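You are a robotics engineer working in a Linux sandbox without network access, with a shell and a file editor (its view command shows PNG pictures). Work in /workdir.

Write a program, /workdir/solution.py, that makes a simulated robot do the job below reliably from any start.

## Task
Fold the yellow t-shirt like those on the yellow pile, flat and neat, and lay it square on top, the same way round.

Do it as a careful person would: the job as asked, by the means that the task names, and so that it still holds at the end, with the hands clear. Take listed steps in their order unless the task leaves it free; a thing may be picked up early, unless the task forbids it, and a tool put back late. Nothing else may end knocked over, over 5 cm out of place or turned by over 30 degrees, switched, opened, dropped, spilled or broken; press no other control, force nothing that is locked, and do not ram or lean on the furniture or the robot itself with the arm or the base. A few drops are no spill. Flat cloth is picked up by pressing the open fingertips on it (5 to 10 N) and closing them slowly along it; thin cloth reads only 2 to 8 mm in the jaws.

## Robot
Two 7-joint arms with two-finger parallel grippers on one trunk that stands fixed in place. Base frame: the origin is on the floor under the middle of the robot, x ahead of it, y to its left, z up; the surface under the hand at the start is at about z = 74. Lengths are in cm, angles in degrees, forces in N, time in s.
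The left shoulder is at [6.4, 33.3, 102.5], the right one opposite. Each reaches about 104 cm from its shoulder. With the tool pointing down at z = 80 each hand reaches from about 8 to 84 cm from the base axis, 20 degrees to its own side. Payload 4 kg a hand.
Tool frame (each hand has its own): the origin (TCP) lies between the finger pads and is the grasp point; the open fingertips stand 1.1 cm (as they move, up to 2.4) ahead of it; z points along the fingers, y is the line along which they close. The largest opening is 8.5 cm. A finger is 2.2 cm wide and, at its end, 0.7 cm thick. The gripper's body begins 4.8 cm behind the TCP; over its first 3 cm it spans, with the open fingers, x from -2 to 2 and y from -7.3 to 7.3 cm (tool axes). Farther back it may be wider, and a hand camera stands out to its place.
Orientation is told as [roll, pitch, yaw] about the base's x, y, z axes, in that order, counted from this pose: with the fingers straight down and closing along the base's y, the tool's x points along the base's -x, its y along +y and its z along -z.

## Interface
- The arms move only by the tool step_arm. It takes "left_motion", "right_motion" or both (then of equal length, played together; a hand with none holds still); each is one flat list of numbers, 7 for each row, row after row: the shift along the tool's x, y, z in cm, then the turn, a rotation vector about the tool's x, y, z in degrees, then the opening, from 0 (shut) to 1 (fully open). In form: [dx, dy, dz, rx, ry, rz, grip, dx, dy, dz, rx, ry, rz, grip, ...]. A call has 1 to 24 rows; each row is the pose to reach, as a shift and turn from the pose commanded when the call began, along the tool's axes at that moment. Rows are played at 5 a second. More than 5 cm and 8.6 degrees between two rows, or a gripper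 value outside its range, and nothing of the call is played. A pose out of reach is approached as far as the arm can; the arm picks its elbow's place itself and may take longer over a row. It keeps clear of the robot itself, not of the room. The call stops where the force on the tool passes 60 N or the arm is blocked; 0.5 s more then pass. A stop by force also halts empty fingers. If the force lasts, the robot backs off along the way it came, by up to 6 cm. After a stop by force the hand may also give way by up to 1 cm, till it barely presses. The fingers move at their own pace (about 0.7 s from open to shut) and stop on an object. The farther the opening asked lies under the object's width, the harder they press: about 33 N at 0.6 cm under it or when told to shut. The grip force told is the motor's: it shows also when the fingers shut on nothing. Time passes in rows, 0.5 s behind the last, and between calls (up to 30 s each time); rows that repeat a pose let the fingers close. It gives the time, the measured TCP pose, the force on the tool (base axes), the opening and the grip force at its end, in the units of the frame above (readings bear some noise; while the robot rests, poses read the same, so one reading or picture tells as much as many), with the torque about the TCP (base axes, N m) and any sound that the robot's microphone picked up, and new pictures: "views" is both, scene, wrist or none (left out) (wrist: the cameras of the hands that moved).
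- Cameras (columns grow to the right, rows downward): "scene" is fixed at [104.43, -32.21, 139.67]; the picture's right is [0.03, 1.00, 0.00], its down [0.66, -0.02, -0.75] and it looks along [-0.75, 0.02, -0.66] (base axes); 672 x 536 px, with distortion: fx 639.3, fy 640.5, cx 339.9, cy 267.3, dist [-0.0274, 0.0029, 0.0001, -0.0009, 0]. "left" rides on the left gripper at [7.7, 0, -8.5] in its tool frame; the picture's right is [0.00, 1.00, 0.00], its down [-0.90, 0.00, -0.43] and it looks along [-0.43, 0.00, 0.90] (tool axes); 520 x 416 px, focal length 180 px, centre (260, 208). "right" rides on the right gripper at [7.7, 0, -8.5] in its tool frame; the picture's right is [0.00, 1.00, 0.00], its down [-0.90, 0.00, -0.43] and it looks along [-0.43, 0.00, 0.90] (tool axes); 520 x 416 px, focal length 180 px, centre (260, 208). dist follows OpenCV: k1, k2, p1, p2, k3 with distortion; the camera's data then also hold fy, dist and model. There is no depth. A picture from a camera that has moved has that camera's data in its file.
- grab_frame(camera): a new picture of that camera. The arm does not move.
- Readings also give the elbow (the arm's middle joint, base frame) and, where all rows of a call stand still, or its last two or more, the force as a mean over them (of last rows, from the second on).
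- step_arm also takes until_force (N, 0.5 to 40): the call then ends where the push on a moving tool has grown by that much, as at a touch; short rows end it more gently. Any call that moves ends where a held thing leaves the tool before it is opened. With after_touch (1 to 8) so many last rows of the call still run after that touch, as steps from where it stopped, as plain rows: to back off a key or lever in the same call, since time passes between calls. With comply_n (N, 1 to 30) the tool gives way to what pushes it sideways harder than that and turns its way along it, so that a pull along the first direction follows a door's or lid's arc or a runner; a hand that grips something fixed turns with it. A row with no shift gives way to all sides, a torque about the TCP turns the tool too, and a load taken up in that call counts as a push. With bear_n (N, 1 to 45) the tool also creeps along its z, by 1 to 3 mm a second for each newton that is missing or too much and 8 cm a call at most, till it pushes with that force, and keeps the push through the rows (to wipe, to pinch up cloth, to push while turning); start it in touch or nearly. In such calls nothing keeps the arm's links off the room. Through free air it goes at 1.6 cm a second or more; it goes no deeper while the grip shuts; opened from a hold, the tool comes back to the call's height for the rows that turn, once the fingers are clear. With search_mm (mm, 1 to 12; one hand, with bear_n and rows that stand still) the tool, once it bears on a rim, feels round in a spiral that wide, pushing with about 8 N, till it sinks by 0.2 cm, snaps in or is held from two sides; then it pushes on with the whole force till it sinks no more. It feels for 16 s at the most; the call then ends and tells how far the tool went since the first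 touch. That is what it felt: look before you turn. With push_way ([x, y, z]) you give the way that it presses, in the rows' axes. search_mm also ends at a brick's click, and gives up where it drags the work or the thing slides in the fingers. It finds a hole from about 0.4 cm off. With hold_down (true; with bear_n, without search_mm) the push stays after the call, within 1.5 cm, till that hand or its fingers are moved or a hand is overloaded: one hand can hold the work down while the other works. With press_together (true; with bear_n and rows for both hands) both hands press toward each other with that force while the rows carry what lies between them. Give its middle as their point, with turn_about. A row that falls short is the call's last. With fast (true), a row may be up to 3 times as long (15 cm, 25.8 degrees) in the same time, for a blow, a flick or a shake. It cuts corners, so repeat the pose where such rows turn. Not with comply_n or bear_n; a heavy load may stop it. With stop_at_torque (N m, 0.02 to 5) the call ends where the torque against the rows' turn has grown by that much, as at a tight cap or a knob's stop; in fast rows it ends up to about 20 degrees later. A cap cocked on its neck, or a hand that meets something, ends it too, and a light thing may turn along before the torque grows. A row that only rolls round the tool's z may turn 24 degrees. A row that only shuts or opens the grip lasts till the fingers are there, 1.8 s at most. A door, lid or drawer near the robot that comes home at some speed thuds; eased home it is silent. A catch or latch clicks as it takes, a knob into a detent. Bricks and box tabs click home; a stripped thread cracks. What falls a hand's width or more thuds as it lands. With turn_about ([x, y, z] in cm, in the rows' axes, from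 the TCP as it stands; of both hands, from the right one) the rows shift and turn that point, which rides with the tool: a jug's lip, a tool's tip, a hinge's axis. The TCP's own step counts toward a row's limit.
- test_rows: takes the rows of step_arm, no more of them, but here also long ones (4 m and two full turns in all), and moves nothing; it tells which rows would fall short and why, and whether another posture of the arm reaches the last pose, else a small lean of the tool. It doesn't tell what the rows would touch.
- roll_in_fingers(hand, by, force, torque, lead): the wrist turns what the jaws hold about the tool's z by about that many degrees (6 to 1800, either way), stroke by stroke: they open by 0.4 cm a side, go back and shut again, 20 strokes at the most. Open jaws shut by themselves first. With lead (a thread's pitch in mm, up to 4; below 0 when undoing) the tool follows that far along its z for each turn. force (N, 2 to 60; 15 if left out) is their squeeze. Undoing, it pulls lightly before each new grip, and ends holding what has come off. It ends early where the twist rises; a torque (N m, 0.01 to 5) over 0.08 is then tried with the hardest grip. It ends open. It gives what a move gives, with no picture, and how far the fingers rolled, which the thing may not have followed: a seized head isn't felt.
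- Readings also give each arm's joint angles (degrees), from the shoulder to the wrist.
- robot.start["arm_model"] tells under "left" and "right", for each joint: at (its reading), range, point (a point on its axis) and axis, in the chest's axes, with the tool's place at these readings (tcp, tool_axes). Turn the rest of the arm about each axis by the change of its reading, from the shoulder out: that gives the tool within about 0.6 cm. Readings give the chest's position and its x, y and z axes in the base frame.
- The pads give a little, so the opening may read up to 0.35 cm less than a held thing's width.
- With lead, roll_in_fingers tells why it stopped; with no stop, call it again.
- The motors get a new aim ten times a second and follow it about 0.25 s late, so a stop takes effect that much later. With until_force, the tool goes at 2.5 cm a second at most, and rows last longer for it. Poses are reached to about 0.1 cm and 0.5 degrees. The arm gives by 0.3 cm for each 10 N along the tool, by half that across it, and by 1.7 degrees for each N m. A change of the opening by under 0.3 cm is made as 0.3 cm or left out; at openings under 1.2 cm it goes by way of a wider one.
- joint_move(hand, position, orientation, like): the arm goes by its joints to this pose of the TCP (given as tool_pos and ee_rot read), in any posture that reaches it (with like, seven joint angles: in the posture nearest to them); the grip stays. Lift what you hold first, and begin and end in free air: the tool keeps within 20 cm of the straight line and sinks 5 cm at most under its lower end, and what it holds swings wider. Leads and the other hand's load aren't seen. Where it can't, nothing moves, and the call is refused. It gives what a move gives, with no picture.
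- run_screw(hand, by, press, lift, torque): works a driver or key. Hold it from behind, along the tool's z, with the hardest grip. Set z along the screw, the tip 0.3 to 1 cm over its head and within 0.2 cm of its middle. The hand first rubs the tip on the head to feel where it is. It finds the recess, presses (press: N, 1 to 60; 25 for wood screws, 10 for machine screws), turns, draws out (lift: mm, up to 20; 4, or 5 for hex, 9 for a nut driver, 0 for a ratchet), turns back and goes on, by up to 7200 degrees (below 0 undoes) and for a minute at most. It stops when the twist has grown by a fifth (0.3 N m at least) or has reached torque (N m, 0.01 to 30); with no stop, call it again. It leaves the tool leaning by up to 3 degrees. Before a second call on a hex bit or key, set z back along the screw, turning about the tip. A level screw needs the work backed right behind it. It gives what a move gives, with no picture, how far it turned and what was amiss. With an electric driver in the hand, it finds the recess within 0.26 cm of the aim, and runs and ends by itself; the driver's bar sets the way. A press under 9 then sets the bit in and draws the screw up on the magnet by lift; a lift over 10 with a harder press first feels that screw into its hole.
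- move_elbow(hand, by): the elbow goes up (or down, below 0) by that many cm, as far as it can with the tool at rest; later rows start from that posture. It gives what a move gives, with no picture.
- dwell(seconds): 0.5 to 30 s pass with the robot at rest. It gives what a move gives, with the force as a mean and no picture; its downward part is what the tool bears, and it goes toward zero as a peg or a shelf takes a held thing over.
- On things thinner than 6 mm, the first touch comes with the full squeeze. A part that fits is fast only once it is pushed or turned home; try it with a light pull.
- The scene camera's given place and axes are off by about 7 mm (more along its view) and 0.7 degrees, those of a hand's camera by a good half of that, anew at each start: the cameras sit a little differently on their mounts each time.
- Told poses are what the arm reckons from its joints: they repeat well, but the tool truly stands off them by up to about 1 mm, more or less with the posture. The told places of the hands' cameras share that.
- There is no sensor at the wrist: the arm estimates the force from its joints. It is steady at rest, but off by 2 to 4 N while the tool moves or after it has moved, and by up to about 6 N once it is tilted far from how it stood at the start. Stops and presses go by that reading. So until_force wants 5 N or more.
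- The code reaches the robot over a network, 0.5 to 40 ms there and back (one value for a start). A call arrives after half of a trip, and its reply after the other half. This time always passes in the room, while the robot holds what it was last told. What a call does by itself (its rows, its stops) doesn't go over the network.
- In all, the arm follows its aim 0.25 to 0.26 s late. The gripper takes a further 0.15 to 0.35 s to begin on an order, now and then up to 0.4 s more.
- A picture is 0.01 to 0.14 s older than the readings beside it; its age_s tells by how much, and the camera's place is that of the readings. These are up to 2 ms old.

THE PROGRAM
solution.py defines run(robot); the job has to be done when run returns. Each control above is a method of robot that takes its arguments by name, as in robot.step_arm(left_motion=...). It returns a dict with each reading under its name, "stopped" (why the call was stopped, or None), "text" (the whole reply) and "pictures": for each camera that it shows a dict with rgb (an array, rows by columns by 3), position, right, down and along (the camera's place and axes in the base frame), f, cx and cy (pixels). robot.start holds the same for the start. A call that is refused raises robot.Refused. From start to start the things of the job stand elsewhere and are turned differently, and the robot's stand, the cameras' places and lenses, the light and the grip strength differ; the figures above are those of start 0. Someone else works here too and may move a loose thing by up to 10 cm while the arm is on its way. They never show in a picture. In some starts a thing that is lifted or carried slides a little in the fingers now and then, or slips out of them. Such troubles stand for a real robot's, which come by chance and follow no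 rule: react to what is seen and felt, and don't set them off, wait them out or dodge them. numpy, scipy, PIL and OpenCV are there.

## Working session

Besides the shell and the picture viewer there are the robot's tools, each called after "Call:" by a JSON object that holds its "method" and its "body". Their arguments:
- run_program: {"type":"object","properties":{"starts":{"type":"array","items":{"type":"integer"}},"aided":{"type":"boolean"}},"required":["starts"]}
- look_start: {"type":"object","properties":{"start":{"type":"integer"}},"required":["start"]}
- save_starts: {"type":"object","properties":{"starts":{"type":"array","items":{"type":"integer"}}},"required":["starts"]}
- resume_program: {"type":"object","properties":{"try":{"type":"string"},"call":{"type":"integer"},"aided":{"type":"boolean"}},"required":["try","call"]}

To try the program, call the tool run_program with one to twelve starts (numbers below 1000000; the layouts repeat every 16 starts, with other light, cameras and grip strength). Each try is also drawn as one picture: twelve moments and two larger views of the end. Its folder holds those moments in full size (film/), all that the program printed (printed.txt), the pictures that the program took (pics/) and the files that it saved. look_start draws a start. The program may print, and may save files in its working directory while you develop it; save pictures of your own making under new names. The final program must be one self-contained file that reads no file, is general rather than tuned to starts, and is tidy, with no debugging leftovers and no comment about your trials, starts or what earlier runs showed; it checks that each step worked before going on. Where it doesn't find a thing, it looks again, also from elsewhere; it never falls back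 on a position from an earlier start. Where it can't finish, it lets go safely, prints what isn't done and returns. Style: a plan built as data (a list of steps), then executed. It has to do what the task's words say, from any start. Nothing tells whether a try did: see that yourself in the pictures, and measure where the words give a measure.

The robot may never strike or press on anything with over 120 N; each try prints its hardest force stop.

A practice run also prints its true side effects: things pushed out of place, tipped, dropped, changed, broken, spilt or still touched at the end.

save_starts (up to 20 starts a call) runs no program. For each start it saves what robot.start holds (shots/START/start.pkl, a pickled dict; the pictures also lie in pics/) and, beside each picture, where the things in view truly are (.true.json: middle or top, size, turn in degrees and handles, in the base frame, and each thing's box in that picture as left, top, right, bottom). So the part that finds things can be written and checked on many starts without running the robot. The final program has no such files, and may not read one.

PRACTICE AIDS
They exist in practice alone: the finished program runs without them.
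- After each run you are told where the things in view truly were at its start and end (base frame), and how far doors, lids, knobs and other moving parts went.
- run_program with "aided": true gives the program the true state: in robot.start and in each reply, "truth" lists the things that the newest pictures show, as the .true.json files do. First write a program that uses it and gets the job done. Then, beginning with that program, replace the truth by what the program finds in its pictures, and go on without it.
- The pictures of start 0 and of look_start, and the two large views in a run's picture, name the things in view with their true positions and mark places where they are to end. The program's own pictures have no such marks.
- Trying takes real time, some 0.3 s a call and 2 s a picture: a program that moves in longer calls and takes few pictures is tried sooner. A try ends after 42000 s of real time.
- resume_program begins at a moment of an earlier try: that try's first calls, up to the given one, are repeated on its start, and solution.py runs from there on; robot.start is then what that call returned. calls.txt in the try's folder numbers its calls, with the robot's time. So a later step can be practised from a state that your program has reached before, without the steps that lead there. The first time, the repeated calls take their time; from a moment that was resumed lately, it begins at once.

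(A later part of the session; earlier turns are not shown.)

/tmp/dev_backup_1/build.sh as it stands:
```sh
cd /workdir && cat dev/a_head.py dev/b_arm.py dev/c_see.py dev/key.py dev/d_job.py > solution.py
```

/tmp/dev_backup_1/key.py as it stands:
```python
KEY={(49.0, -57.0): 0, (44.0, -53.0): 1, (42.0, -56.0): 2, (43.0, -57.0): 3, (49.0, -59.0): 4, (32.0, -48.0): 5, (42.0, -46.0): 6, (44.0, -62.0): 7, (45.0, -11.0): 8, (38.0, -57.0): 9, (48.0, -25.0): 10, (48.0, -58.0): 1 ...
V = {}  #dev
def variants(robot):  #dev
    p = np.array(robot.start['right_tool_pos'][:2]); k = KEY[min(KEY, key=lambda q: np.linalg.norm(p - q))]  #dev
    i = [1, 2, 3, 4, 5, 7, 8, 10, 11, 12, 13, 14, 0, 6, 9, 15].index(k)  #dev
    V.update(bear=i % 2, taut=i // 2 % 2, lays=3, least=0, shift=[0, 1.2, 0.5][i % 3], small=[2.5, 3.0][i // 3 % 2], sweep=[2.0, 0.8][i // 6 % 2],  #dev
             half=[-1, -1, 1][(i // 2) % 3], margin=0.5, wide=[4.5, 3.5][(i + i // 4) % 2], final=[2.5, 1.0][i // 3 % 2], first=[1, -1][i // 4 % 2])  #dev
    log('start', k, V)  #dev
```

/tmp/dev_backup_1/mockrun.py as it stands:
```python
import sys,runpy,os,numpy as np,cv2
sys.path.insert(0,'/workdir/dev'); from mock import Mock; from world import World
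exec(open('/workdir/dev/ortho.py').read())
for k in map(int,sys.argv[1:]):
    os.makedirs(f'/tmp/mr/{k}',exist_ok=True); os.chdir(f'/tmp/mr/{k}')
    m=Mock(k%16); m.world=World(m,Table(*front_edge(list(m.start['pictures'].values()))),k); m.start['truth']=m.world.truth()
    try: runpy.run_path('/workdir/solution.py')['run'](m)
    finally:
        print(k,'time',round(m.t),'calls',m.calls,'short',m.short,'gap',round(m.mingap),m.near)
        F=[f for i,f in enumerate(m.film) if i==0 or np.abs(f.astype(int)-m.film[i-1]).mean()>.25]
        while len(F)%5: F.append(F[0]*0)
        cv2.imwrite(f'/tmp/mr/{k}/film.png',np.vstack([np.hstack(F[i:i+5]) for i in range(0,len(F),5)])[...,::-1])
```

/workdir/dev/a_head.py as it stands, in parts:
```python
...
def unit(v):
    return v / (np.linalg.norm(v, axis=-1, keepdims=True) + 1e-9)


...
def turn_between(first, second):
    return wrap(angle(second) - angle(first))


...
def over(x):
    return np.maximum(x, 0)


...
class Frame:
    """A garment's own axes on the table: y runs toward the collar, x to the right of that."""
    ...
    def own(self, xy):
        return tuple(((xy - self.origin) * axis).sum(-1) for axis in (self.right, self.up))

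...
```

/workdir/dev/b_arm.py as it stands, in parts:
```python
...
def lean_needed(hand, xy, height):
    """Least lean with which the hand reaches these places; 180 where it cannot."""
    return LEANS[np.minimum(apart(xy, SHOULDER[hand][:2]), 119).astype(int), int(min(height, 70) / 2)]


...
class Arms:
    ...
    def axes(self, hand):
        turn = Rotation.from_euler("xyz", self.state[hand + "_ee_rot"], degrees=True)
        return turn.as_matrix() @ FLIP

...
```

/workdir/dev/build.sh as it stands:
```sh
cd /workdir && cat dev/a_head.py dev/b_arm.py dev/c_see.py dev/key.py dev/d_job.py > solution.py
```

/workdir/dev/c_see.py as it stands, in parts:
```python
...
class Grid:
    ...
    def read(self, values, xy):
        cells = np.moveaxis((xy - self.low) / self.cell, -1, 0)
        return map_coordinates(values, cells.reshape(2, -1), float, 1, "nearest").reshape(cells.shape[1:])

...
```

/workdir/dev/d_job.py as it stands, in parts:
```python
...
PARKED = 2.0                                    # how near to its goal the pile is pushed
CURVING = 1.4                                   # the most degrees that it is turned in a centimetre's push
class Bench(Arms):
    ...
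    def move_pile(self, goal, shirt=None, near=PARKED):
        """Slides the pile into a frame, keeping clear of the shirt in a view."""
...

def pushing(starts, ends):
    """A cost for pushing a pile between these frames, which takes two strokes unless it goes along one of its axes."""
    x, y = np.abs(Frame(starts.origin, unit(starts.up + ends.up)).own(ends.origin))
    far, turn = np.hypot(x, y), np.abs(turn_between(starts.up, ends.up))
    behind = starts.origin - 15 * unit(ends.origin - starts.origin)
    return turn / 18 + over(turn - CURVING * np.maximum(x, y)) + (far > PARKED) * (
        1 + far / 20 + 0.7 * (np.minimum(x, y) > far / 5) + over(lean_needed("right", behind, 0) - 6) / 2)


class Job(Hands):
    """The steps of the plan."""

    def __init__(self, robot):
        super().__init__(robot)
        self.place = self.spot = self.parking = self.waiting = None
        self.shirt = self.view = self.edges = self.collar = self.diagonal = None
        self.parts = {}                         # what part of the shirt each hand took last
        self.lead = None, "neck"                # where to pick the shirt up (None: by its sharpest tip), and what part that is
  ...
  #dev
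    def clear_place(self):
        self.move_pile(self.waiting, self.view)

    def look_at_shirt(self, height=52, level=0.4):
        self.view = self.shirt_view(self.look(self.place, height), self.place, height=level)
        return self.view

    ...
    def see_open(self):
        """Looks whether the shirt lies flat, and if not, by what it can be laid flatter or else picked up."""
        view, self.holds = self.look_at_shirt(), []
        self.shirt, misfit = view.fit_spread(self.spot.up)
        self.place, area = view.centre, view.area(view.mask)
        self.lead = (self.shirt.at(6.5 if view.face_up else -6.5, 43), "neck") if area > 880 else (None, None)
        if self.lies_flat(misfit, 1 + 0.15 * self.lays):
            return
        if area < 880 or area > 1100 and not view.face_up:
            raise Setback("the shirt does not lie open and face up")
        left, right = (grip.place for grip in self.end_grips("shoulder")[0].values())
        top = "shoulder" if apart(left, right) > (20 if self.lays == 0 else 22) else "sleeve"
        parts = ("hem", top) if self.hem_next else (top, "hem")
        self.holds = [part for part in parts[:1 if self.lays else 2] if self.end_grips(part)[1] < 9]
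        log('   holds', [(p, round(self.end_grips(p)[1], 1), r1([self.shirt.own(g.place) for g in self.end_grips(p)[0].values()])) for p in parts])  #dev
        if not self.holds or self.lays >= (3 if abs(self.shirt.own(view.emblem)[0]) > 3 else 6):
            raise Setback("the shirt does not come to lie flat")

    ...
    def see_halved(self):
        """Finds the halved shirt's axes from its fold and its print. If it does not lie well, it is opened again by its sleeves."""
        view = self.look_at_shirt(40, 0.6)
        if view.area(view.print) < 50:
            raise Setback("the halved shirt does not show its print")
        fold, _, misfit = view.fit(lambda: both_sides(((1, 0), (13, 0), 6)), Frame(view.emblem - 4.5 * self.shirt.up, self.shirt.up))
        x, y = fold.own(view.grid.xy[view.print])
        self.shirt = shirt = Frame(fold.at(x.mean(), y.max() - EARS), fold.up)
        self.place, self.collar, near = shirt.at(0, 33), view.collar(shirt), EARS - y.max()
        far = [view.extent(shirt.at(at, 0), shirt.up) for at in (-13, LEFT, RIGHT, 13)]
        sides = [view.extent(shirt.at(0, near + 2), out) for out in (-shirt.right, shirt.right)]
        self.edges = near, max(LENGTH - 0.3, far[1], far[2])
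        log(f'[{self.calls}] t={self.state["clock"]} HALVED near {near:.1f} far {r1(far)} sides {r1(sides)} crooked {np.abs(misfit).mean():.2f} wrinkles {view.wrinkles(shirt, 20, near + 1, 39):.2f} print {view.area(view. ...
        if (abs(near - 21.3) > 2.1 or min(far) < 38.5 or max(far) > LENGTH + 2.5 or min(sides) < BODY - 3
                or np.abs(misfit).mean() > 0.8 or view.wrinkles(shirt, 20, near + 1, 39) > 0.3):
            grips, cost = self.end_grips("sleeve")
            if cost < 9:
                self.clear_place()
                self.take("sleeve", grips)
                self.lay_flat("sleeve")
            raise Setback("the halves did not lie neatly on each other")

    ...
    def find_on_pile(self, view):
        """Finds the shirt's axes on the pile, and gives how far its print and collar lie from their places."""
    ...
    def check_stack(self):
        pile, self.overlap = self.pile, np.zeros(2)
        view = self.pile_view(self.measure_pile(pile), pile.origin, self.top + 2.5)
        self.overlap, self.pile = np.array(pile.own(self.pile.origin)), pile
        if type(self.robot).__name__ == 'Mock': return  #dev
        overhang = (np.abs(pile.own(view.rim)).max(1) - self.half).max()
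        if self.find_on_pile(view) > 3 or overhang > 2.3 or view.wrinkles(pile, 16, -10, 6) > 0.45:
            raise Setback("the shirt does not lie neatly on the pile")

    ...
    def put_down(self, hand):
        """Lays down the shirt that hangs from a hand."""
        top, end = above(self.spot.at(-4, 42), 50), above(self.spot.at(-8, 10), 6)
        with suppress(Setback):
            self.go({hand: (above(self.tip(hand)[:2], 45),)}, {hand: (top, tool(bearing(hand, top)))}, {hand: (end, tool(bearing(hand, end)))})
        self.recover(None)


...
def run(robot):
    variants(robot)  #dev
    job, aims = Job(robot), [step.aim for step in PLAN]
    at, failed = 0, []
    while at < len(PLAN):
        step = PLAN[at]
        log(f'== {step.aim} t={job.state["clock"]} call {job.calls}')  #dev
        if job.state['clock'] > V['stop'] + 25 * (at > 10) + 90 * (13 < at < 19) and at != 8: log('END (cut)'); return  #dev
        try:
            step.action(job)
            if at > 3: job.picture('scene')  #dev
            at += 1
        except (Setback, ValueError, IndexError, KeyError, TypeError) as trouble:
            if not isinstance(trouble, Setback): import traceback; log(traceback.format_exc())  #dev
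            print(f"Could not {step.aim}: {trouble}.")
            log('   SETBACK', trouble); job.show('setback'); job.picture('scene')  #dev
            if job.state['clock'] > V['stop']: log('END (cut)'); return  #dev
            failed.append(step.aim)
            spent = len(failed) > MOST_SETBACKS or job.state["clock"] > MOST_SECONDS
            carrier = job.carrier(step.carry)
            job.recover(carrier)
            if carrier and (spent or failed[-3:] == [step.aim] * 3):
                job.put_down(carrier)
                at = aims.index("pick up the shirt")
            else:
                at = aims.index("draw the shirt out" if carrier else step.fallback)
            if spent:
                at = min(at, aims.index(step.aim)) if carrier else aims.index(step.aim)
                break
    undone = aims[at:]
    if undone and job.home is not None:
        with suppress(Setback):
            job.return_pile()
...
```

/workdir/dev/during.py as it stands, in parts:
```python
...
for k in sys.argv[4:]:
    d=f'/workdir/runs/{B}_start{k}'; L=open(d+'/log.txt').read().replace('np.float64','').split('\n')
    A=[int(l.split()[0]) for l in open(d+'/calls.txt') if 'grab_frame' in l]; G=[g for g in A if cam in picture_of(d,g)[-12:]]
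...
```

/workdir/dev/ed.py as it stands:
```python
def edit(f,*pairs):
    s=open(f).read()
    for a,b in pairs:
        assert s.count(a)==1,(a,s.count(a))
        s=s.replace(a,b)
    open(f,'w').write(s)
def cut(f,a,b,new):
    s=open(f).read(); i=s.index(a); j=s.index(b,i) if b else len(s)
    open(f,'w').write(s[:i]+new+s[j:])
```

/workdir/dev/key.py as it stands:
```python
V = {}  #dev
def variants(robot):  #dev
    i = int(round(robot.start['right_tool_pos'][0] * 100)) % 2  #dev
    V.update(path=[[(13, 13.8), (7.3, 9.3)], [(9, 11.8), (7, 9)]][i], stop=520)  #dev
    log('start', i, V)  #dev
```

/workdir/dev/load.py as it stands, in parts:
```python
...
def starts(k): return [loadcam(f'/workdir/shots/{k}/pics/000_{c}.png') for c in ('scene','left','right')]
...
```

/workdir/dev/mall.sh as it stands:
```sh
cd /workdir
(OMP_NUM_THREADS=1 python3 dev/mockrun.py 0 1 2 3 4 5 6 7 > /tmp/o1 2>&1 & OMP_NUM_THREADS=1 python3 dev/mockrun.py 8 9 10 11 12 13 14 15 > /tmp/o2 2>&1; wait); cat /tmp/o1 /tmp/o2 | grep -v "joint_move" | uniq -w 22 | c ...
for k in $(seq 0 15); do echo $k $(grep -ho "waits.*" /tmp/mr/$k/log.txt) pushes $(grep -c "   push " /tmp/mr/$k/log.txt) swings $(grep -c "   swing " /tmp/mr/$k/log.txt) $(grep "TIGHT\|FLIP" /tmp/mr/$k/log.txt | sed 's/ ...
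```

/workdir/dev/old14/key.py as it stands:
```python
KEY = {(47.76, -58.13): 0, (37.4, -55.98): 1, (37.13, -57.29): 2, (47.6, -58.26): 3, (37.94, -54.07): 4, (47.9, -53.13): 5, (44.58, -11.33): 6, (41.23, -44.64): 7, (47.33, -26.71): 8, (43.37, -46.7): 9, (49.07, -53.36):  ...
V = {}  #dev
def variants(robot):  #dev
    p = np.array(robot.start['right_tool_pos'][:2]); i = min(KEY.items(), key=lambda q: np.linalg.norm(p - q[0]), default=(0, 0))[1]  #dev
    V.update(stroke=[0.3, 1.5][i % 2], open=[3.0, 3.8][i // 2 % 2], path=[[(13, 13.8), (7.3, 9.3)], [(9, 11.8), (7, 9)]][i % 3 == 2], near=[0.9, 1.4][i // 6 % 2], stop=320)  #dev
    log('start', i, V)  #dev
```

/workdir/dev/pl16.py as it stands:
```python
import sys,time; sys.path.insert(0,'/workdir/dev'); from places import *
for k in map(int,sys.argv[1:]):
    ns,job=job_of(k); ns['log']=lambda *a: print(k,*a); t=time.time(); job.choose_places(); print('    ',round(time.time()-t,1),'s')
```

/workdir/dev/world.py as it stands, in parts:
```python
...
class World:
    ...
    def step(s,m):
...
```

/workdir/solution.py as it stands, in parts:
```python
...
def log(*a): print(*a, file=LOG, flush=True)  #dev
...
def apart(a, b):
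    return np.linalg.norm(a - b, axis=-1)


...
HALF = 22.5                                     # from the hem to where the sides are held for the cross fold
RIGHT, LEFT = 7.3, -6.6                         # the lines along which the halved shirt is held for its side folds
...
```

```bash
cd /workdir; python3 - <<'E'
exec(open('dev/ed.py').read())
cut('dev/d_job.py','def pushing(starts, ends):','class Job(Hands):','''def pushing(starts, ends):
    """A cost for pushing a pile between these frames, which takes two strokes unless it goes along one of its axes."""
    midway, turn = Frame(starts.origin, unit(starts.up + ends.up)), np.abs(turn_between(starts.up, ends.up))
    x, y = midway.own(ends.origin)
    cost = turn / 18 + over(turn - CURVING * np.maximum(np.abs(x), np.abs(y)))
    for along, across, axis in ((x, y, midway.right), (y, x, midway.up)):
        lean = lean_needed("right", starts.origin - 14 * np.sign(along)[..., None] * axis, 0)
        cost = cost + (np.abs(along) > np.maximum(PARKED, np.abs(across) / 5)) * (0.9 + np.abs(along) / 24 + over(lean - 6) / 3)
    return cost


''')
E
bash dev/build.sh; (OMP_NUM_THREADS=1 python3 dev/pl16.py 0 1 2 3 4 5 6 7 > /tmp/o1 2>&1 & OMP_NUM_THREADS=1 python3 dev/pl16.py 8 9 10 11 12 13 14 15 > /tmp/o2 2>&1; wait); cat /tmp/o1 /tmp/o2 | paste - - | cut -c1-200; grep "   push \|t=.* pile \[\|PLACES" runs/014_start63/log.txt | sed 's/np.float64//g' | cut -c1-330; grep -h PLACES runs/014_start5[68]/log.txt
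```

```text
0    PLACES spot [-0.4, 23.0] up 80 cost 1.3 2.5; pile [36.9, 19.7] up -18 waits [36.9, 19.7] parks [34.9, 18.8] own [-1.6, -1.5] turn 0	     2.6 s
1    PLACES spot [6.1, 22.7] up 80 cost 1.1 4.7; pile [49.5, 30.4] up -10 waits [49.9, 29.5] parks [39.8, 14.0] own [-6.6, -17.9] turn -24	     2.6 s
2    PLACES spot [7.5, 26.0] up 85 cost 1.4 3.6; pile [47.4, 26.8] up -34 waits [47.0, 25.6] parks [41.3, 14.4] own [1.8, -13.7] turn 0	     2.3 s
3    PLACES spot [3.2, 22.7] up 80 cost 1.3 4.5; pile [43.3, 34.9] up -6 waits [43.3, 34.9] parks [34.2, 14.0] own [-6.7, -21.8] turn -12	     3.0 s
4    PLACES spot [5.8, 22.8] up 80 cost 1.7 6.9; pile [51.9, 34.6] up 8 waits [52.3, 33.1] parks [29.9, 13.1] own [-24.7, -18.4] turn -12	     2.3 s
5    PLACES spot [7.2, 24.6] up 85 cost 1.7 8.6; pile [46.0, 23.6] up 27 waits [46.8, 22.1] parks [31.3, 14.9] own [-17.1, -1.0] turn -24	     2.9 s
6    PLACES spot [-3.0, 24.7] up 90 cost 1.8 5.6; pile [35.5, 28.9] up 10 waits [36.6, 29.6] parks [34.9, 14.1] own [-3.1, -14.4] turn -12	     3.0 s
7    PLACES spot [3.3, 23.2] up 85 cost 1.8 5.6; pile [49.1, 23.5] up -18 waits [48.4, 22.9] parks [32.8, 13.1] own [-12.4, -14.8] turn 0	     2.1 s
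8    PLACES spot [33.7, 24.8] up 0 cost 12.9 18.5; pile [55.4, 19.6] up -1 waits [69.6, 16.6] parks [55.6, 14.7] own [0.3, -4.9] turn 0	     2.5 s
9    PLACES spot [7.5, 22.8] up 85 cost 1.4 7.0; pile [59.2, 33.6] up 1 waits [59.8, 32.3] parks [32.8, 14.1] own [-26.6, -19.2] turn 0	     2.5 s
10    PLACES spot [50.6, 25.6] up 65 cost 3.3 7.6; pile [81.2, 17.9] up -15 waits [88.6, 14.0] parks [60.6, 15.7] own [-19.4, -7.3] turn 0	     2.1 s
11    PLACES spot [3.1, 22.3] up 80 cost 0.9 2.9; pile [45.2, 29.3] up -29 waits [45.3, 28.3] parks [34.1, 14.1] own [-2.5, -18.7] turn 0	     2.2 s
12    PLACES spot [4.7, 22.8] up 85 cost 1.6 5.2; pile [43.9, 30.5] up -6 waits [43.9, 30.5] parks [38.5, 14.0] own [-3.7, -16.9] turn -12	     2.7 s
13    PLACES spot [3.8, 22.3] up 80 cost 0.9 5.1; pile [44.8, 33.8] up 4 waits [44.8, 32.2] parks [25.0, 15.3] own [-21.1, -17.1] turn 0	     3.0 s
14    PLACES spot [6.7, 24.5] up 85 cost 2.0 8.5; pile [60.4, 22.6] up 28 waits [58.9, 23.0] parks [33.4, 17.4] own [-26.3, 8.0] turn -24	     2.2 s
15    PLACES spot [4.6, 22.0] up 80 cost 1.0 5.6; pile [19.8, 34.3] up -32 waits [41.3, 16.1] parks [41.3, 16.1] own [27.8, -4.2] turn 0	     3.1 s
[10] t=14.6 pile [66.6, -53.7] -75.4 expected [66.7, -53.2] size [17.8, 21.9] misfit 0.71 top 6.21 truth [([65.8, -53.1, 79.2], -76.0), ([66.0, -53.7, 77.1], -75.0), ([66.4, -53.0, 75.0], -78.0)]
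   PLACES spot [3.2, 22.8] up 80 cost 1.2 5.6; pile [19.6, 34.1] up -31 waits [39.9, 16.8] parks [39.9, 16.8] own [26.3, -4.4]
   push [26.3, -4.4] from [78.8, -50.5] roll 0 lean 0
[20] t=38.6 pile [41.0, -56.8] -77.5 expected [40.4, -56.1] size [17.8, 21.9] misfit 0.12 top 6.21 truth [([40.3, -56.1, 79.2], -78.0), ([40.5, -56.6, 77.1], -77.0), ([40.8, -55.7, 75.0], -78.0)]
   PLACES spot [31.1, 25.2] up 0 cost 10.4 14.1; pile [54.5, 20.6] up -1 waits [63.1, 21.3] parks [37.1, 17.3] own [-17.4, -3.5]
   PLACES spot [44.6, 23.5] up 70 cost 5.2 7.9; pile [80.8, 18.4] up -13 waits [82.6, 17.9] parks [58.5, 19.6] own [-22.0, -3.9]
```

```bash
cd /workdir; python3 - <<'E'
exec(open('dev/ed.py').read())
edit('dev/d_job.py',
('''        view, self.holds = self.look_at_shirt(), []
''','''        self.clear_place()
        view, self.holds = self.look_at_shirt(), []
'''),
('''    def clear_place(self):
        self.move_pile(self.waiting, self.view)
''','''    def place_is_clear(self):
        return apart(self.pile.origin, self.waiting.origin) < PARKED

    def clear_place(self):
        """Slides the pile to where it waits, unless it is there."""
        self.move_pile(self.waiting, self.view)
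'''),
('''            if carrier and (spent or failed[-3:] == [step.aim] * 3):
                job.put_down(carrier)
                at = aims.index("pick up the shirt")
''','''            if carrier and (spent or failed[-3:] == [step.aim] * 3 or not job.place_is_clear()):
                job.put_down(carrier)
                at = aims.index("clear the working place")
'''),
('''pile.origin, self.top + 2.5)
        self.overlap''','''pile.origin, self.top + 1.5)
        self.overlap'''),
('''        if self.find_on_pile(view) > 3 or overhang''','''        log('   overhang', round(overhang, 1))  #dev
        if self.find_on_pile(view) > 3 or overhang'''),
('''V['stop'] + 25 * (at > 10) + 90 * (13 < at < 19) and at != 8''','''V['stop'] + 60 * (13 < at) and at != 8'''),
)
edit('dev/mockrun.py',("    try: runpy.run_path('/workdir/solution.py')['run'](m)\n",'''    ns={'__name__':'sol'}; exec(open(os.environ.get('SOL','/workdir/solution.py')).read(),ns)
    for name in filter(None,os.environ.get('FAIL','').split(',')):
        def wrap_(st):
            act=st.action; st.left=1
            def f(job):
                act(job)
                if st.left: st.left-=1; raise ns['Setback']('injected')
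            st.action=f
        wrap_([s for s in ns['PLAN'] if s.action.__name__==name][0])
    try: ns['run'](m)
'''))
E
bash dev/build.sh; sed -i 's/stop=520/stop=520 if type(robot).__name__ != "Mock" else 2000/' dev/key.py; bash dev/build.sh
(OMP_NUM_THREADS=1 FAIL=check_stack python3 dev/mockrun.py 5 8 > /tmp/o1 2>&1 & OMP_NUM_THREADS=1 FAIL=take_halved,return_pile python3 dev/mockrun.py 14 10 > /tmp/o2 2>&1; wait); cat /tmp/o1 /tmp/o2; for k in 5 14; do grep "^==\|   push \|TIGHT\|SETB" /tmp/mr/$k/log.txt | cut -c1-100; done
```

```text
  MOCK: joint_move left
Could not check the shirt on the pile: injected.
Could not see how the shirt lies: the shirt does not come to lie flat.
Could not see how the shirt lies: the shirt does not lie open and face up.
  MOCK: joint_move left
The shirt lies folded on the pile.
5 time 651 calls 463 short 0 gap 18 {}
  MOCK: joint_move left
Could not check the shirt on the pile: injected.
Could not see how the shirt lies: the shirt does not come to lie flat.
  MOCK: joint_move left
The shirt lies folded on the pile.
8 time 591 calls 415 short 0 gap 13 {}
  MOCK: joint_move left
Could not take the halved shirt: injected.
Could not check the halved shirt: the halved shirt does not show its print.
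Could not see how the shirt lies: the shirt does not lie open and face up.
Could not see how the shirt lies: the shirt does not come to lie flat.
  MOCK: joint_move left
Could not put the pile back: injected.
The shirt lies folded on the pile.
14 time 530 calls 363 short 0 gap 17 {}
Could not take the halved shirt: injected.
  MOCK: joint_move left
Could not put the pile back: injected.
The shirt lies folded on the pile.
10 time 289 calls 206 short 0 gap 15 {}
== map the table t=0.0 call 0
== find the pile t=3.5 call 3
== choose the working place t=10.1 call 9
== clear the working place t=10.1 call 9
== pick up the shirt t=10.1 call 9
== draw the shirt out t=17.4 call 17
== lay the shirt by its diagonal t=31.5 call 27
== open the shirt out t=43.1 call 34
== see how the shirt lies t=64.7 call 48
== spread the shirt t=67.4 call 51
== fold the shirt in half t=132.7 call 91
== check the halved shirt t=149.4 call 100
== bring the pile in reach of both hands t=155.6 call 104
   push [-16.8, 0.2] turn -24 from [37.7, -80.6, 75.2] roll 0 lean 0
== take the halved shirt t=176.9 call 116
== lay the shirt on the pile with its right side under t=184.4 call 124
== check the first side fold t=193.3 call 134
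== fold the left side under t=195.2 call 137
== pat the shirt flat t=207.3 call 152
== check the shirt on the pile t=229.3 call 169
   SETBACK injected
== clear the working place t=232.1 call 173
   push [16.4, 5.1] turn 23 from [53.4, -41.0, 75.2] roll 0 lean 10
== pick up the shirt t=253.8 call 182
== draw the shirt out t=262.6 call 190
== lay the shirt by its diagonal t=312.5 call 222
== open the shirt out t=323.9 call 229
== see how the shirt lies t=345.8 call 243
   SETBACK the shirt does not come to lie flat
== pick up the shirt t=349.8 call 247
== draw the shirt out t=357.4 call 255
== lay the shirt by its diagonal t=371.4 call 265
== open the shirt out t=382.8 call 272
== see how the shirt lies t=403.7 call 286
   SETBACK the shirt does not lie open and face up
== pick up the shirt t=408.0 call 290
== draw the shirt out t=415.5 call 298
== lay the shirt by its diagonal t=429.7 call 308
== open the shirt out t=441.1 call 315
== see how the shirt lies t=462.7 call 329
== spread the shirt t=465.4 call 332
== fold the shirt in half t=530.7 call 372
== check the halved shirt t=547.3 call 381
== bring the pile in reach of both hands t=553.5 call 385
   push [-17.2, 1.4] turn -24 from [34.8, -79.8, 75.2] roll 0 lean 0
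== take the halved shirt t=574.8 call 397
== lay the shirt on the pile with its right side under t=582.2 call 405
== check the first side fold t=591.3 call 415
== fold the left side under t=593.2 call 418
== pat the shirt flat t=605.3 call 433
== check the shirt on the pile t=627.3 call 450
== put the pile back t=628.9 call 453
   push [15.6, 6.7] turn 24 from [51.8, -39.8, 75.2] roll 0 lean 10
== map the table t=0.0 call 0
== find the pile t=3.4 call 3
== choose the working place t=10.1 call 9
== clear the working place t=10.1 call 9
== pick up the shirt t=10.1 call 9
== draw the shirt out t=17.6 call 17
== lay the shirt by its diagonal t=32.0 call 27
== open the shirt out t=43.6 call 34
== see how the shirt lies t=65.0 call 48
== spread the shirt t=67.7 call 51
== fold the shirt in half t=133.2 call 91
== check the halved shirt t=149.3 call 100
== bring the pile in reach of both hands t=155.5 call 104
   push [-26.2, 8.0] turn -24 from [27.0, -90.4, 75.2] roll 0 lean 0
== take the halved shirt t=181.3 call 117
   SETBACK injected
== check the halved shirt t=193.0 call 127
   SETBACK the halved shirt does not show its print
== see how the shirt lies t=196.3 call 131
   push [25.9, 4.8] turn 24 from [55.2, -45.1, 75.2] roll 0 lean 10
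   SETBACK the shirt does not lie open and face up
== pick up the shirt t=224.5 call 145
== draw the shirt out t=232.0 call 153
== lay the shirt by its diagonal t=263.0 call 174
== open the shirt out t=274.8 call 181
== see how the shirt lies t=296.0 call 195
   SETBACK the shirt does not come to lie flat
== pick up the shirt t=299.8 call 199
== draw the shirt out t=307.2 call 207
== lay the shirt by its diagonal t=321.3 call 217
== open the shirt out t=332.9 call 224
== see how the shirt lies t=354.9 call 238
== spread the shirt t=357.6 call 241
== fold the shirt in half t=401.3 call 268
== check the halved shirt t=417.8 call 277
== bring the pile in reach of both hands t=423.9 call 281
   push [-25.3, 7.0] turn -24 from [28.4, -89.8, 75.2] roll 0 lean 0
== take the halved shirt t=448.9 call 294
== lay the shirt on the pile with its right side under t=456.6 call 302
== check the first side fold t=465.7 call 312
== fold the left side under t=467.7 call 315
== pat the shirt flat t=480.1 call 330
== check the shirt on the pile t=502.5 call 347
== put the pile back t=504.2 call 350
   push [27.4, 4.0] turn 24 from [55.6, -45.5, 75.2] roll 0 lean 10
   SETBACK injected
== put the pile back t=530.4 call 362
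```

```bash
cd /workdir; bash dev/build.sh; python3 -c "import ast;ast.parse(open('solution.py').read())"; cat dev/key.py
```

```text
V = {}  #dev
def variants(robot):  #dev
    i = int(round(robot.start['right_tool_pos'][0] * 100)) % 2  #dev
    V.update(path=[[(13, 13.8), (7.3, 9.3)], [(9, 11.8), (7, 9)]][i], stop=520 if type(robot).__name__ != "Mock" else 2000)  #dev
    log('start', i, V)  #dev
```

Call:
{"method": "run_program", "body": {"starts": [65,68,69,70,71,72,74,75,76,77,78,79], "aided": true}}

```text
start 65: the program ran to its end; ended at 327 s after 182 calls; force stops 0; side effects: none; picture: runs/017_start65/film.png
truly, at the start (base frame, cm): yellow t-shirt middle [66.6, -35.8, 76.6], its own corners (two of the hem, then the upper outer ends) [[67.6, -37.4, 74.1], [68.5, -30.8, 74.1], [69.1, -26.6, 74.5], [67.1, -45.7, 74.1]], the middle of its top edge [73.8, -26.8, 74.1], 24% lying open; folded yellow t-shirt middle [42.7, -72.1, 79.2], turned -145.0 degrees; folded yellow t-shirt middle [42.7, -73.5, 77.1], turned -144.0 degrees; folded yellow t-shirt middle [42.7, -72.6, 75.0], turned -146.0 degrees
truly, at the end (base frame, cm): yellow t-shirt middle [42.7, -70.7, 81.6], its own corners (two of the hem, then the upper outer ends) [[49.3, -76.8, 80.4], [48.7, -77.8, 81.3], [49.3, -68.0, 80.3], [45.0, -70.3, 80.7]], the middle of its top edge [49.2, -79.6, 81.9], 25% lying open; folded yellow t-shirt middle [42.7, -71.4, 79.2], turned -142.0 degrees; folded yellow t-shirt middle [42.8, -72.3, 77.1], turned -141.0 degrees; folded yellow t-shirt middle [42.9, -71.8, 75.0], turned -142.0 degrees
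The shirt lies folded on the pile.

start 68: the program ran to its end; ended at 430 s after 219 calls; force stops 0; side effects: none; picture: runs/017_start68/film.png
truly, at the start (base frame, cm): yellow t-shirt middle [65.3, -46.4, 76.6], its own corners (two of the hem, then the upper outer ends) [[65.8, -48.2, 74.1], [68.7, -42.2, 74.1], [70.5, -38.4, 74.5], [62.8, -56.0, 74.1]], the middle of its top edge [74.9, -40.0, 74.1], 24% lying open; folded yellow t-shirt middle [45.0, -80.5, 79.2], turned -128.0 degrees; folded yellow t-shirt middle [46.2, -81.0, 77.1], turned -127.0 degrees; folded yellow t-shirt middle [46.0, -80.3, 75.0], turned -130.0 degrees
truly, at the end (base frame, cm): yellow t-shirt middle [44.8, -79.0, 81.6], its own corners (two of the hem, then the upper outer ends) [[53.6, -73.3, 77.4], [52.2, -83.4, 80.4], [48.8, -78.3, 80.3], [53.1, -76.0, 80.6]], the middle of its top edge [52.6, -87.5, 80.7], 27% lying open; folded yellow t-shirt middle [45.2, -81.0, 79.2], turned -129.0 degrees; folded yellow t-shirt middle [46.3, -81.1, 77.1], turned -129.0 degrees; folded yellow t-shirt middle [46.1, -79.3, 75.0], turned -130.0 degrees
The shirt lies folded on the pile.

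start 69: the program ran to its end; ended at 365 s after 190 calls; force stops 0; side effects: none; picture: runs/017_start69/film.png
truly, at the start (base frame, cm): yellow t-shirt middle [60.1, -48.2, 76.6], its own corners (two of the hem, then the upper outer ends) [[60.2, -50.1, 74.1], [64.3, -44.9, 74.1], [66.9, -41.6, 74.5], [55.5, -57.0, 74.1]], the middle of its top edge [70.9, -44.1, 74.1], 24% lying open; folded yellow t-shirt middle [41.3, -68.4, 79.2], turned -108.0 degrees; folded yellow t-shirt middle [41.8, -69.2, 77.1], turned -107.0 degrees; folded yellow t-shirt middle [41.4, -68.5, 75.0], turned -109.0 degrees
truly, at the end (base frame, cm): yellow t-shirt middle [39.5, -68.0, 81.9], its own corners (two of the hem, then the upper outer ends) [[44.1, -64.3, 80.4], [47.5, -69.5, 80.6], [42.3, -65.7, 81.0], [44.7, -63.8, 80.3]], the middle of its top edge [49.9, -73.4, 82.1], 24% lying open; folded yellow t-shirt middle [40.2, -67.9, 79.2], turned -111.0 degrees; folded yellow t-shirt middle [40.8, -68.8, 77.1], turned -110.0 degrees; folded yellow t-shirt middle [40.3, -68.3, 75.0], turned -110.0 degrees
The shirt lies folded on the pile.

start 70: the program ran to its end; ended at 306 s after 168 calls; force stops 0; side effects: none; picture: runs/017_start70/film.png
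truly, at the start (base frame, cm): yellow t-shirt middle [64.0, -38.3, 76.6], its own corners (two of the hem, then the upper outer ends) [[64.7, -40.1, 74.1], [66.7, -33.7, 74.1], [67.8, -29.6, 74.5], [63.0, -48.2, 74.1]], the middle of its top edge [72.5, -30.5, 74.1], 24% lying open; folded yellow t-shirt middle [51.9, -60.5, 79.2], turned -124.0 degrees; folded yellow t-shirt middle [53.1, -61.0, 77.1], turned -123.0 degrees; folded yellow t-shirt middle [52.9, -60.2, 75.0], turned -126.0 degrees
truly, at the end (base frame, cm): yellow t-shirt middle [49.4, -60.2, 81.7], its own corners (two of the hem, then the upper outer ends) [[51.5, -58.1, 80.9], [56.5, -67.9, 81.1], [55.7, -60.6, 80.4], [53.0, -57.8, 80.3]], the middle of its top edge [59.2, -68.2, 81.2], 27% lying open; folded yellow t-shirt middle [51.0, -61.4, 79.2], turned -123.0 degrees; folded yellow t-shirt middle [51.6, -61.6, 77.1], turned -118.0 degrees; folded yellow t-shirt middle [51.6, -60.7, 75.0], turned -120.0 degrees
The shirt lies folded on the pile.

start 71: the program ran to its end; ended at 420 s after 217 calls; force stops 0; side effects: none; picture: runs/017_start71/film.png
truly, at the start (base frame, cm): yellow t-shirt middle [65.9, -41.1, 76.6], its own corners (two of the hem, then the upper outer ends) [[66.7, -42.8, 74.1], [68.5, -36.4, 74.1], [69.7, -32.3, 74.5], [65.1, -51.0, 74.1]], the middle of its top edge [74.3, -33.2, 74.1], 24% lying open; folded yellow t-shirt middle [41.8, -70.6, 79.2], turned -152.0 degrees; folded yellow t-shirt middle [41.8, -71.8, 77.1], turned -151.0 degrees; folded yellow t-shirt middle [42.1, -70.8, 75.0], turned -153.0 degrees
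truly, at the end (base frame, cm): yellow t-shirt middle [41.1, -70.1, 81.8], its own corners (two of the hem, then the upper outer ends) [[44.8, -78.0, 80.4], [44.2, -80.2, 80.8], [44.4, -68.4, 81.1], [46.5, -71.0, 80.7]], the middle of its top edge [44.6, -79.6, 81.9], 24% lying open; folded yellow t-shirt middle [41.9, -70.3, 79.2], turned -155.0 degrees; folded yellow t-shirt middle [42.1, -71.0, 77.1], turned -154.0 degrees; folded yellow t-shirt middle [42.4, -70.0, 75.0], turned -153.0 degrees
The shirt lies folded on the pile.

start 72: the program ran to its end; ended at 327 s after 181 calls; force stops 0; side effects: none; picture: runs/017_start72/film.png
truly, at the start (base frame, cm): yellow t-shirt middle [64.9, 20.4, 76.6], its own corners (two of the hem, then the upper outer ends) [[66.7, 19.7, 74.1], [63.6, 25.6, 74.1], [61.7, 29.4, 74.5], [71.0, 12.7, 74.1]], the middle of its top edge [65.6, 31.9, 74.1], 24% lying open; folded yellow t-shirt middle [70.5, -21.8, 79.2], turned -91.0 degrees; folded yellow t-shirt middle [71.6, -22.0, 77.1], turned -90.0 degrees; folded yellow t-shirt middle [70.9, -21.7, 75.0], turned -93.0 degrees
truly, at the end (base frame, cm): yellow t-shirt middle [68.3, -21.9, 81.6], its own corners (two of the hem, then the upper outer ends) [[76.8, -18.4, 80.4], [75.9, -24.6, 81.2], [71.6, -22.8, 80.4], [69.8, -15.6, 80.6]], the middle of its top edge [79.7, -21.4, 80.7], 27% lying open; folded yellow t-shirt middle [69.4, -21.8, 79.2], turned -90.0 degrees; folded yellow t-shirt middle [70.6, -21.7, 77.1], turned -88.0 degrees; folded yellow t-shirt middle [70.1, -21.7, 75.0], turned -89.0 degrees; returns tray middle [74.0, 67.0, 77.5], turned -86.0 degrees
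The shirt lies folded on the pile.

start 74: the program ran to its end; ended at 521 s after 242 calls; force stops 0; side effects: wj pile was pushed out of place; picture: runs/017_start74/film.png
truly, at the start (base frame, cm): yellow t-shirt middle [63.4, -6.5, 76.6], its own corners (two of the hem, then the upper outer ends) [[65.2, -7.0, 74.1], [61.5, -1.5, 74.1], [59.1, 2.0, 74.5], [70.4, -13.5, 74.1]], the middle of its top edge [62.7, 5.0, 74.1], 24% lying open
truly, at the end (base frame, cm): yellow t-shirt middle [78.4, -19.9, 74.7], its own corners (two of the hem, then the upper outer ends) [[56.3, -22.5, 74.2], [65.8, 3.9, 75.4], [77.3, -22.9, 74.1], [79.9, -41.5, 74.8]], the middle of its top edge [98.5, -27.2, 74.6], 70% lying open; returns tray middle [74.0, 47.0, 77.5], turned -86.0 degrees
Could not check the halved shirt: the halves did not lie neatly on each other.
Could not see how the shirt lies: the shirt does not come to lie flat.
Could not see how the shirt lies: the shirt does not lie open and face up.
Could not open the shirt out: no second corner shows.

start 75: the program ran to its end; ended at 301 s after 170 calls; force stops 0; side effects: none; picture: runs/017_start75/film.png
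truly, at the start (base frame, cm): yellow t-shirt middle [63.8, -27.7, 76.6], its own corners (two of the hem, then the upper outer ends) [[64.4, -29.5, 74.1], [66.7, -23.2, 74.1], [68.1, -19.2, 74.5], [62.2, -37.5, 74.1]], the middle of its top edge [72.7, -20.4, 74.1], 24% lying open; folded yellow t-shirt middle [42.6, -68.3, 79.2], turned -164.0 degrees; folded yellow t-shirt middle [42.8, -68.9, 77.1], turned -163.0 degrees; folded yellow t-shirt middle [43.1, -68.1, 75.0], turned -165.0 degrees
truly, at the end (base frame, cm): yellow t-shirt middle [41.3, -66.3, 81.7], its own corners (two of the hem, then the upper outer ends) [[49.1, -59.0, 80.9], [42.8, -76.5, 81.4], [46.7, -65.7, 81.1], [47.4, -69.0, 80.9]], the middle of its top edge [44.9, -77.6, 80.4], 26% lying open; folded yellow t-shirt middle [42.2, -67.5, 79.2], turned -160.0 degrees; folded yellow t-shirt middle [42.5, -68.0, 77.1], turned -159.0 degrees; folded yellow t-shirt middle [43.0, -67.4, 75.0], turned -161.0 degrees
The shirt lies folded on the pile.

start 76: the program ran to its end; ended at 301 s after 172 calls; force stops 0; side effects: none; picture: runs/017_start76/film.png
truly, at the start (base frame, cm): yellow t-shirt middle [64.1, -39.9, 76.6], its own corners (two of the hem, then the upper outer ends) [[65.3, -41.4, 74.1], [65.4, -34.7, 74.1], [65.5, -30.5, 74.5], [65.8, -49.7, 74.1]], the middle of its top edge [70.2, -30.2, 74.1], 24% lying open; folded yellow t-shirt middle [49.7, -71.1, 79.2], turned -140.0 degrees; folded yellow t-shirt middle [50.0, -72.2, 77.1], turned -139.0 degrees; folded yellow t-shirt middle [49.8, -71.5, 75.0], turned -142.0 degrees
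truly, at the end (base frame, cm): yellow t-shirt middle [48.2, -70.3, 81.9], its own corners (two of the hem, then the upper outer ends) [[54.0, -68.8, 80.8], [53.5, -78.2, 81.2], [54.0, -68.3, 80.3], [53.4, -68.6, 81.4]], the middle of its top edge [55.3, -79.1, 81.9], 24% lying open; folded yellow t-shirt middle [49.6, -70.5, 79.2], turned -139.0 degrees; folded yellow t-shirt middle [50.0, -70.9, 75.0], turned -139.0 degrees
The shirt lies folded on the pile.

start 77: the program ran to its end; ended at 354 s after 192 calls; force stops 0; side effects: none; picture: runs/017_start77/film.png
truly, at the start (base frame, cm): yellow t-shirt middle [64.3, -40.3, 76.6], its own corners (two of the hem, then the upper outer ends) [[64.3, -42.2, 74.1], [68.4, -36.9, 74.1], [70.9, -33.5, 74.5], [59.9, -49.2, 74.1]], the middle of its top edge [74.9, -36.0, 74.1], 24% lying open; folded yellow t-shirt middle [46.8, -70.9, 79.2], turned -131.0 degrees; folded yellow t-shirt middle [47.9, -71.6, 77.1], turned -130.0 degrees; folded yellow t-shirt middle [47.6, -70.9, 75.0], turned -132.0 degrees
truly, at the end (base frame, cm): yellow t-shirt middle [46.4, -70.0, 81.8], its own corners (two of the hem, then the upper outer ends) [[52.2, -77.4, 82.0], [53.9, -76.4, 80.4], [52.1, -67.1, 80.4], [50.2, -70.4, 81.7]], the middle of its top edge [53.9, -77.7, 81.6], 24% lying open; folded yellow t-shirt middle [46.8, -70.3, 79.2], turned -134.0 degrees; folded yellow t-shirt middle [47.7, -70.9, 77.1], turned -133.0 degrees; folded yellow t-shirt middle [48.0, -69.4, 75.0], turned -134.0 degrees
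The shirt lies folded on the pile.

start 78: the program ran to its end; ended at 306 s after 169 calls; force stops 0; side effects: none; picture: runs/017_start78/film.png
truly, at the start (base frame, cm): yellow t-shirt middle [58.0, -49.2, 76.6], its own corners (two of the hem, then the upper outer ends) [[58.2, -51.1, 74.1], [62.0, -45.6, 74.1], [64.3, -42.1, 74.5], [54.2, -58.3, 74.1]], the middle of its top edge [68.4, -44.3, 74.1], 24% lying open; folded yellow t-shirt middle [32.3, -78.6, 79.2], turned -107.0 degrees; folded yellow t-shirt middle [32.9, -79.3, 77.1], turned -105.0 degrees; folded yellow t-shirt middle [32.5, -78.7, 75.0], turned -108.0 degrees
truly, at the end (base frame, cm): yellow t-shirt middle [31.4, -77.0, 81.5], its own corners (two of the hem, then the upper outer ends) [[33.1, -68.6, 75.3], [41.3, -80.1, 80.4], [34.0, -73.0, 80.3], [38.3, -70.2, 80.7]], the middle of its top edge [41.5, -79.0, 80.9], 27% lying open; folded yellow t-shirt middle [33.1, -78.7, 79.2], turned -103.0 degrees; folded yellow t-shirt middle [33.7, -79.3, 77.1], turned -102.0 degrees; folded yellow t-shirt middle [33.1, -78.5, 75.0], turned -101.0 degrees
The shirt lies folded on the pile.

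start 79: the program ran to its end; ended at 530 s after 234 calls; force stops 0; side effects: wj pile was pushed out of place; wj tee is still touched; picture: runs/017_start79/film.png
truly, at the start (base frame, cm): yellow t-shirt middle [75.0, -18.7, 76.6], its own corners (two of the hem, then the upper outer ends) [[76.3, -20.1, 74.1], [76.0, -13.4, 74.1], [75.8, -9.2, 74.5], [77.3, -28.3, 74.1]], the middle of its top edge [80.5, -8.6, 74.1], 24% lying open; folded yellow t-shirt middle [65.9, -53.1, 79.2], turned -166.0 degrees; folded yellow t-shirt middle [66.0, -53.7, 77.1], turned -165.0 degrees; folded yellow t-shirt middle [66.4, -53.0, 75.0], turned -168.0 degrees
truly, at the end (base frame, cm): yellow t-shirt middle [72.3, -39.9, 75.1], its own corners (two of the hem, then the upper outer ends) [[71.1, -18.5, 74.3], [55.7, -32.8, 74.6], [72.2, -59.9, 75.0], [60.1, -36.1, 74.1]], the middle of its top edge [75.8, -44.9, 75.3], 39% lying open; shoe box middle [72.1, -87.7, 79.2], turned -49.0 degrees
Could not check the halved shirt: the halves did not lie neatly on each other.
Could not check the halved shirt: the halves did not lie neatly on each other.
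Could not spread the shirt: the shirt does not come to lie flat.
Could not see how the shirt lies: the shirt does not come to lie flat.
```

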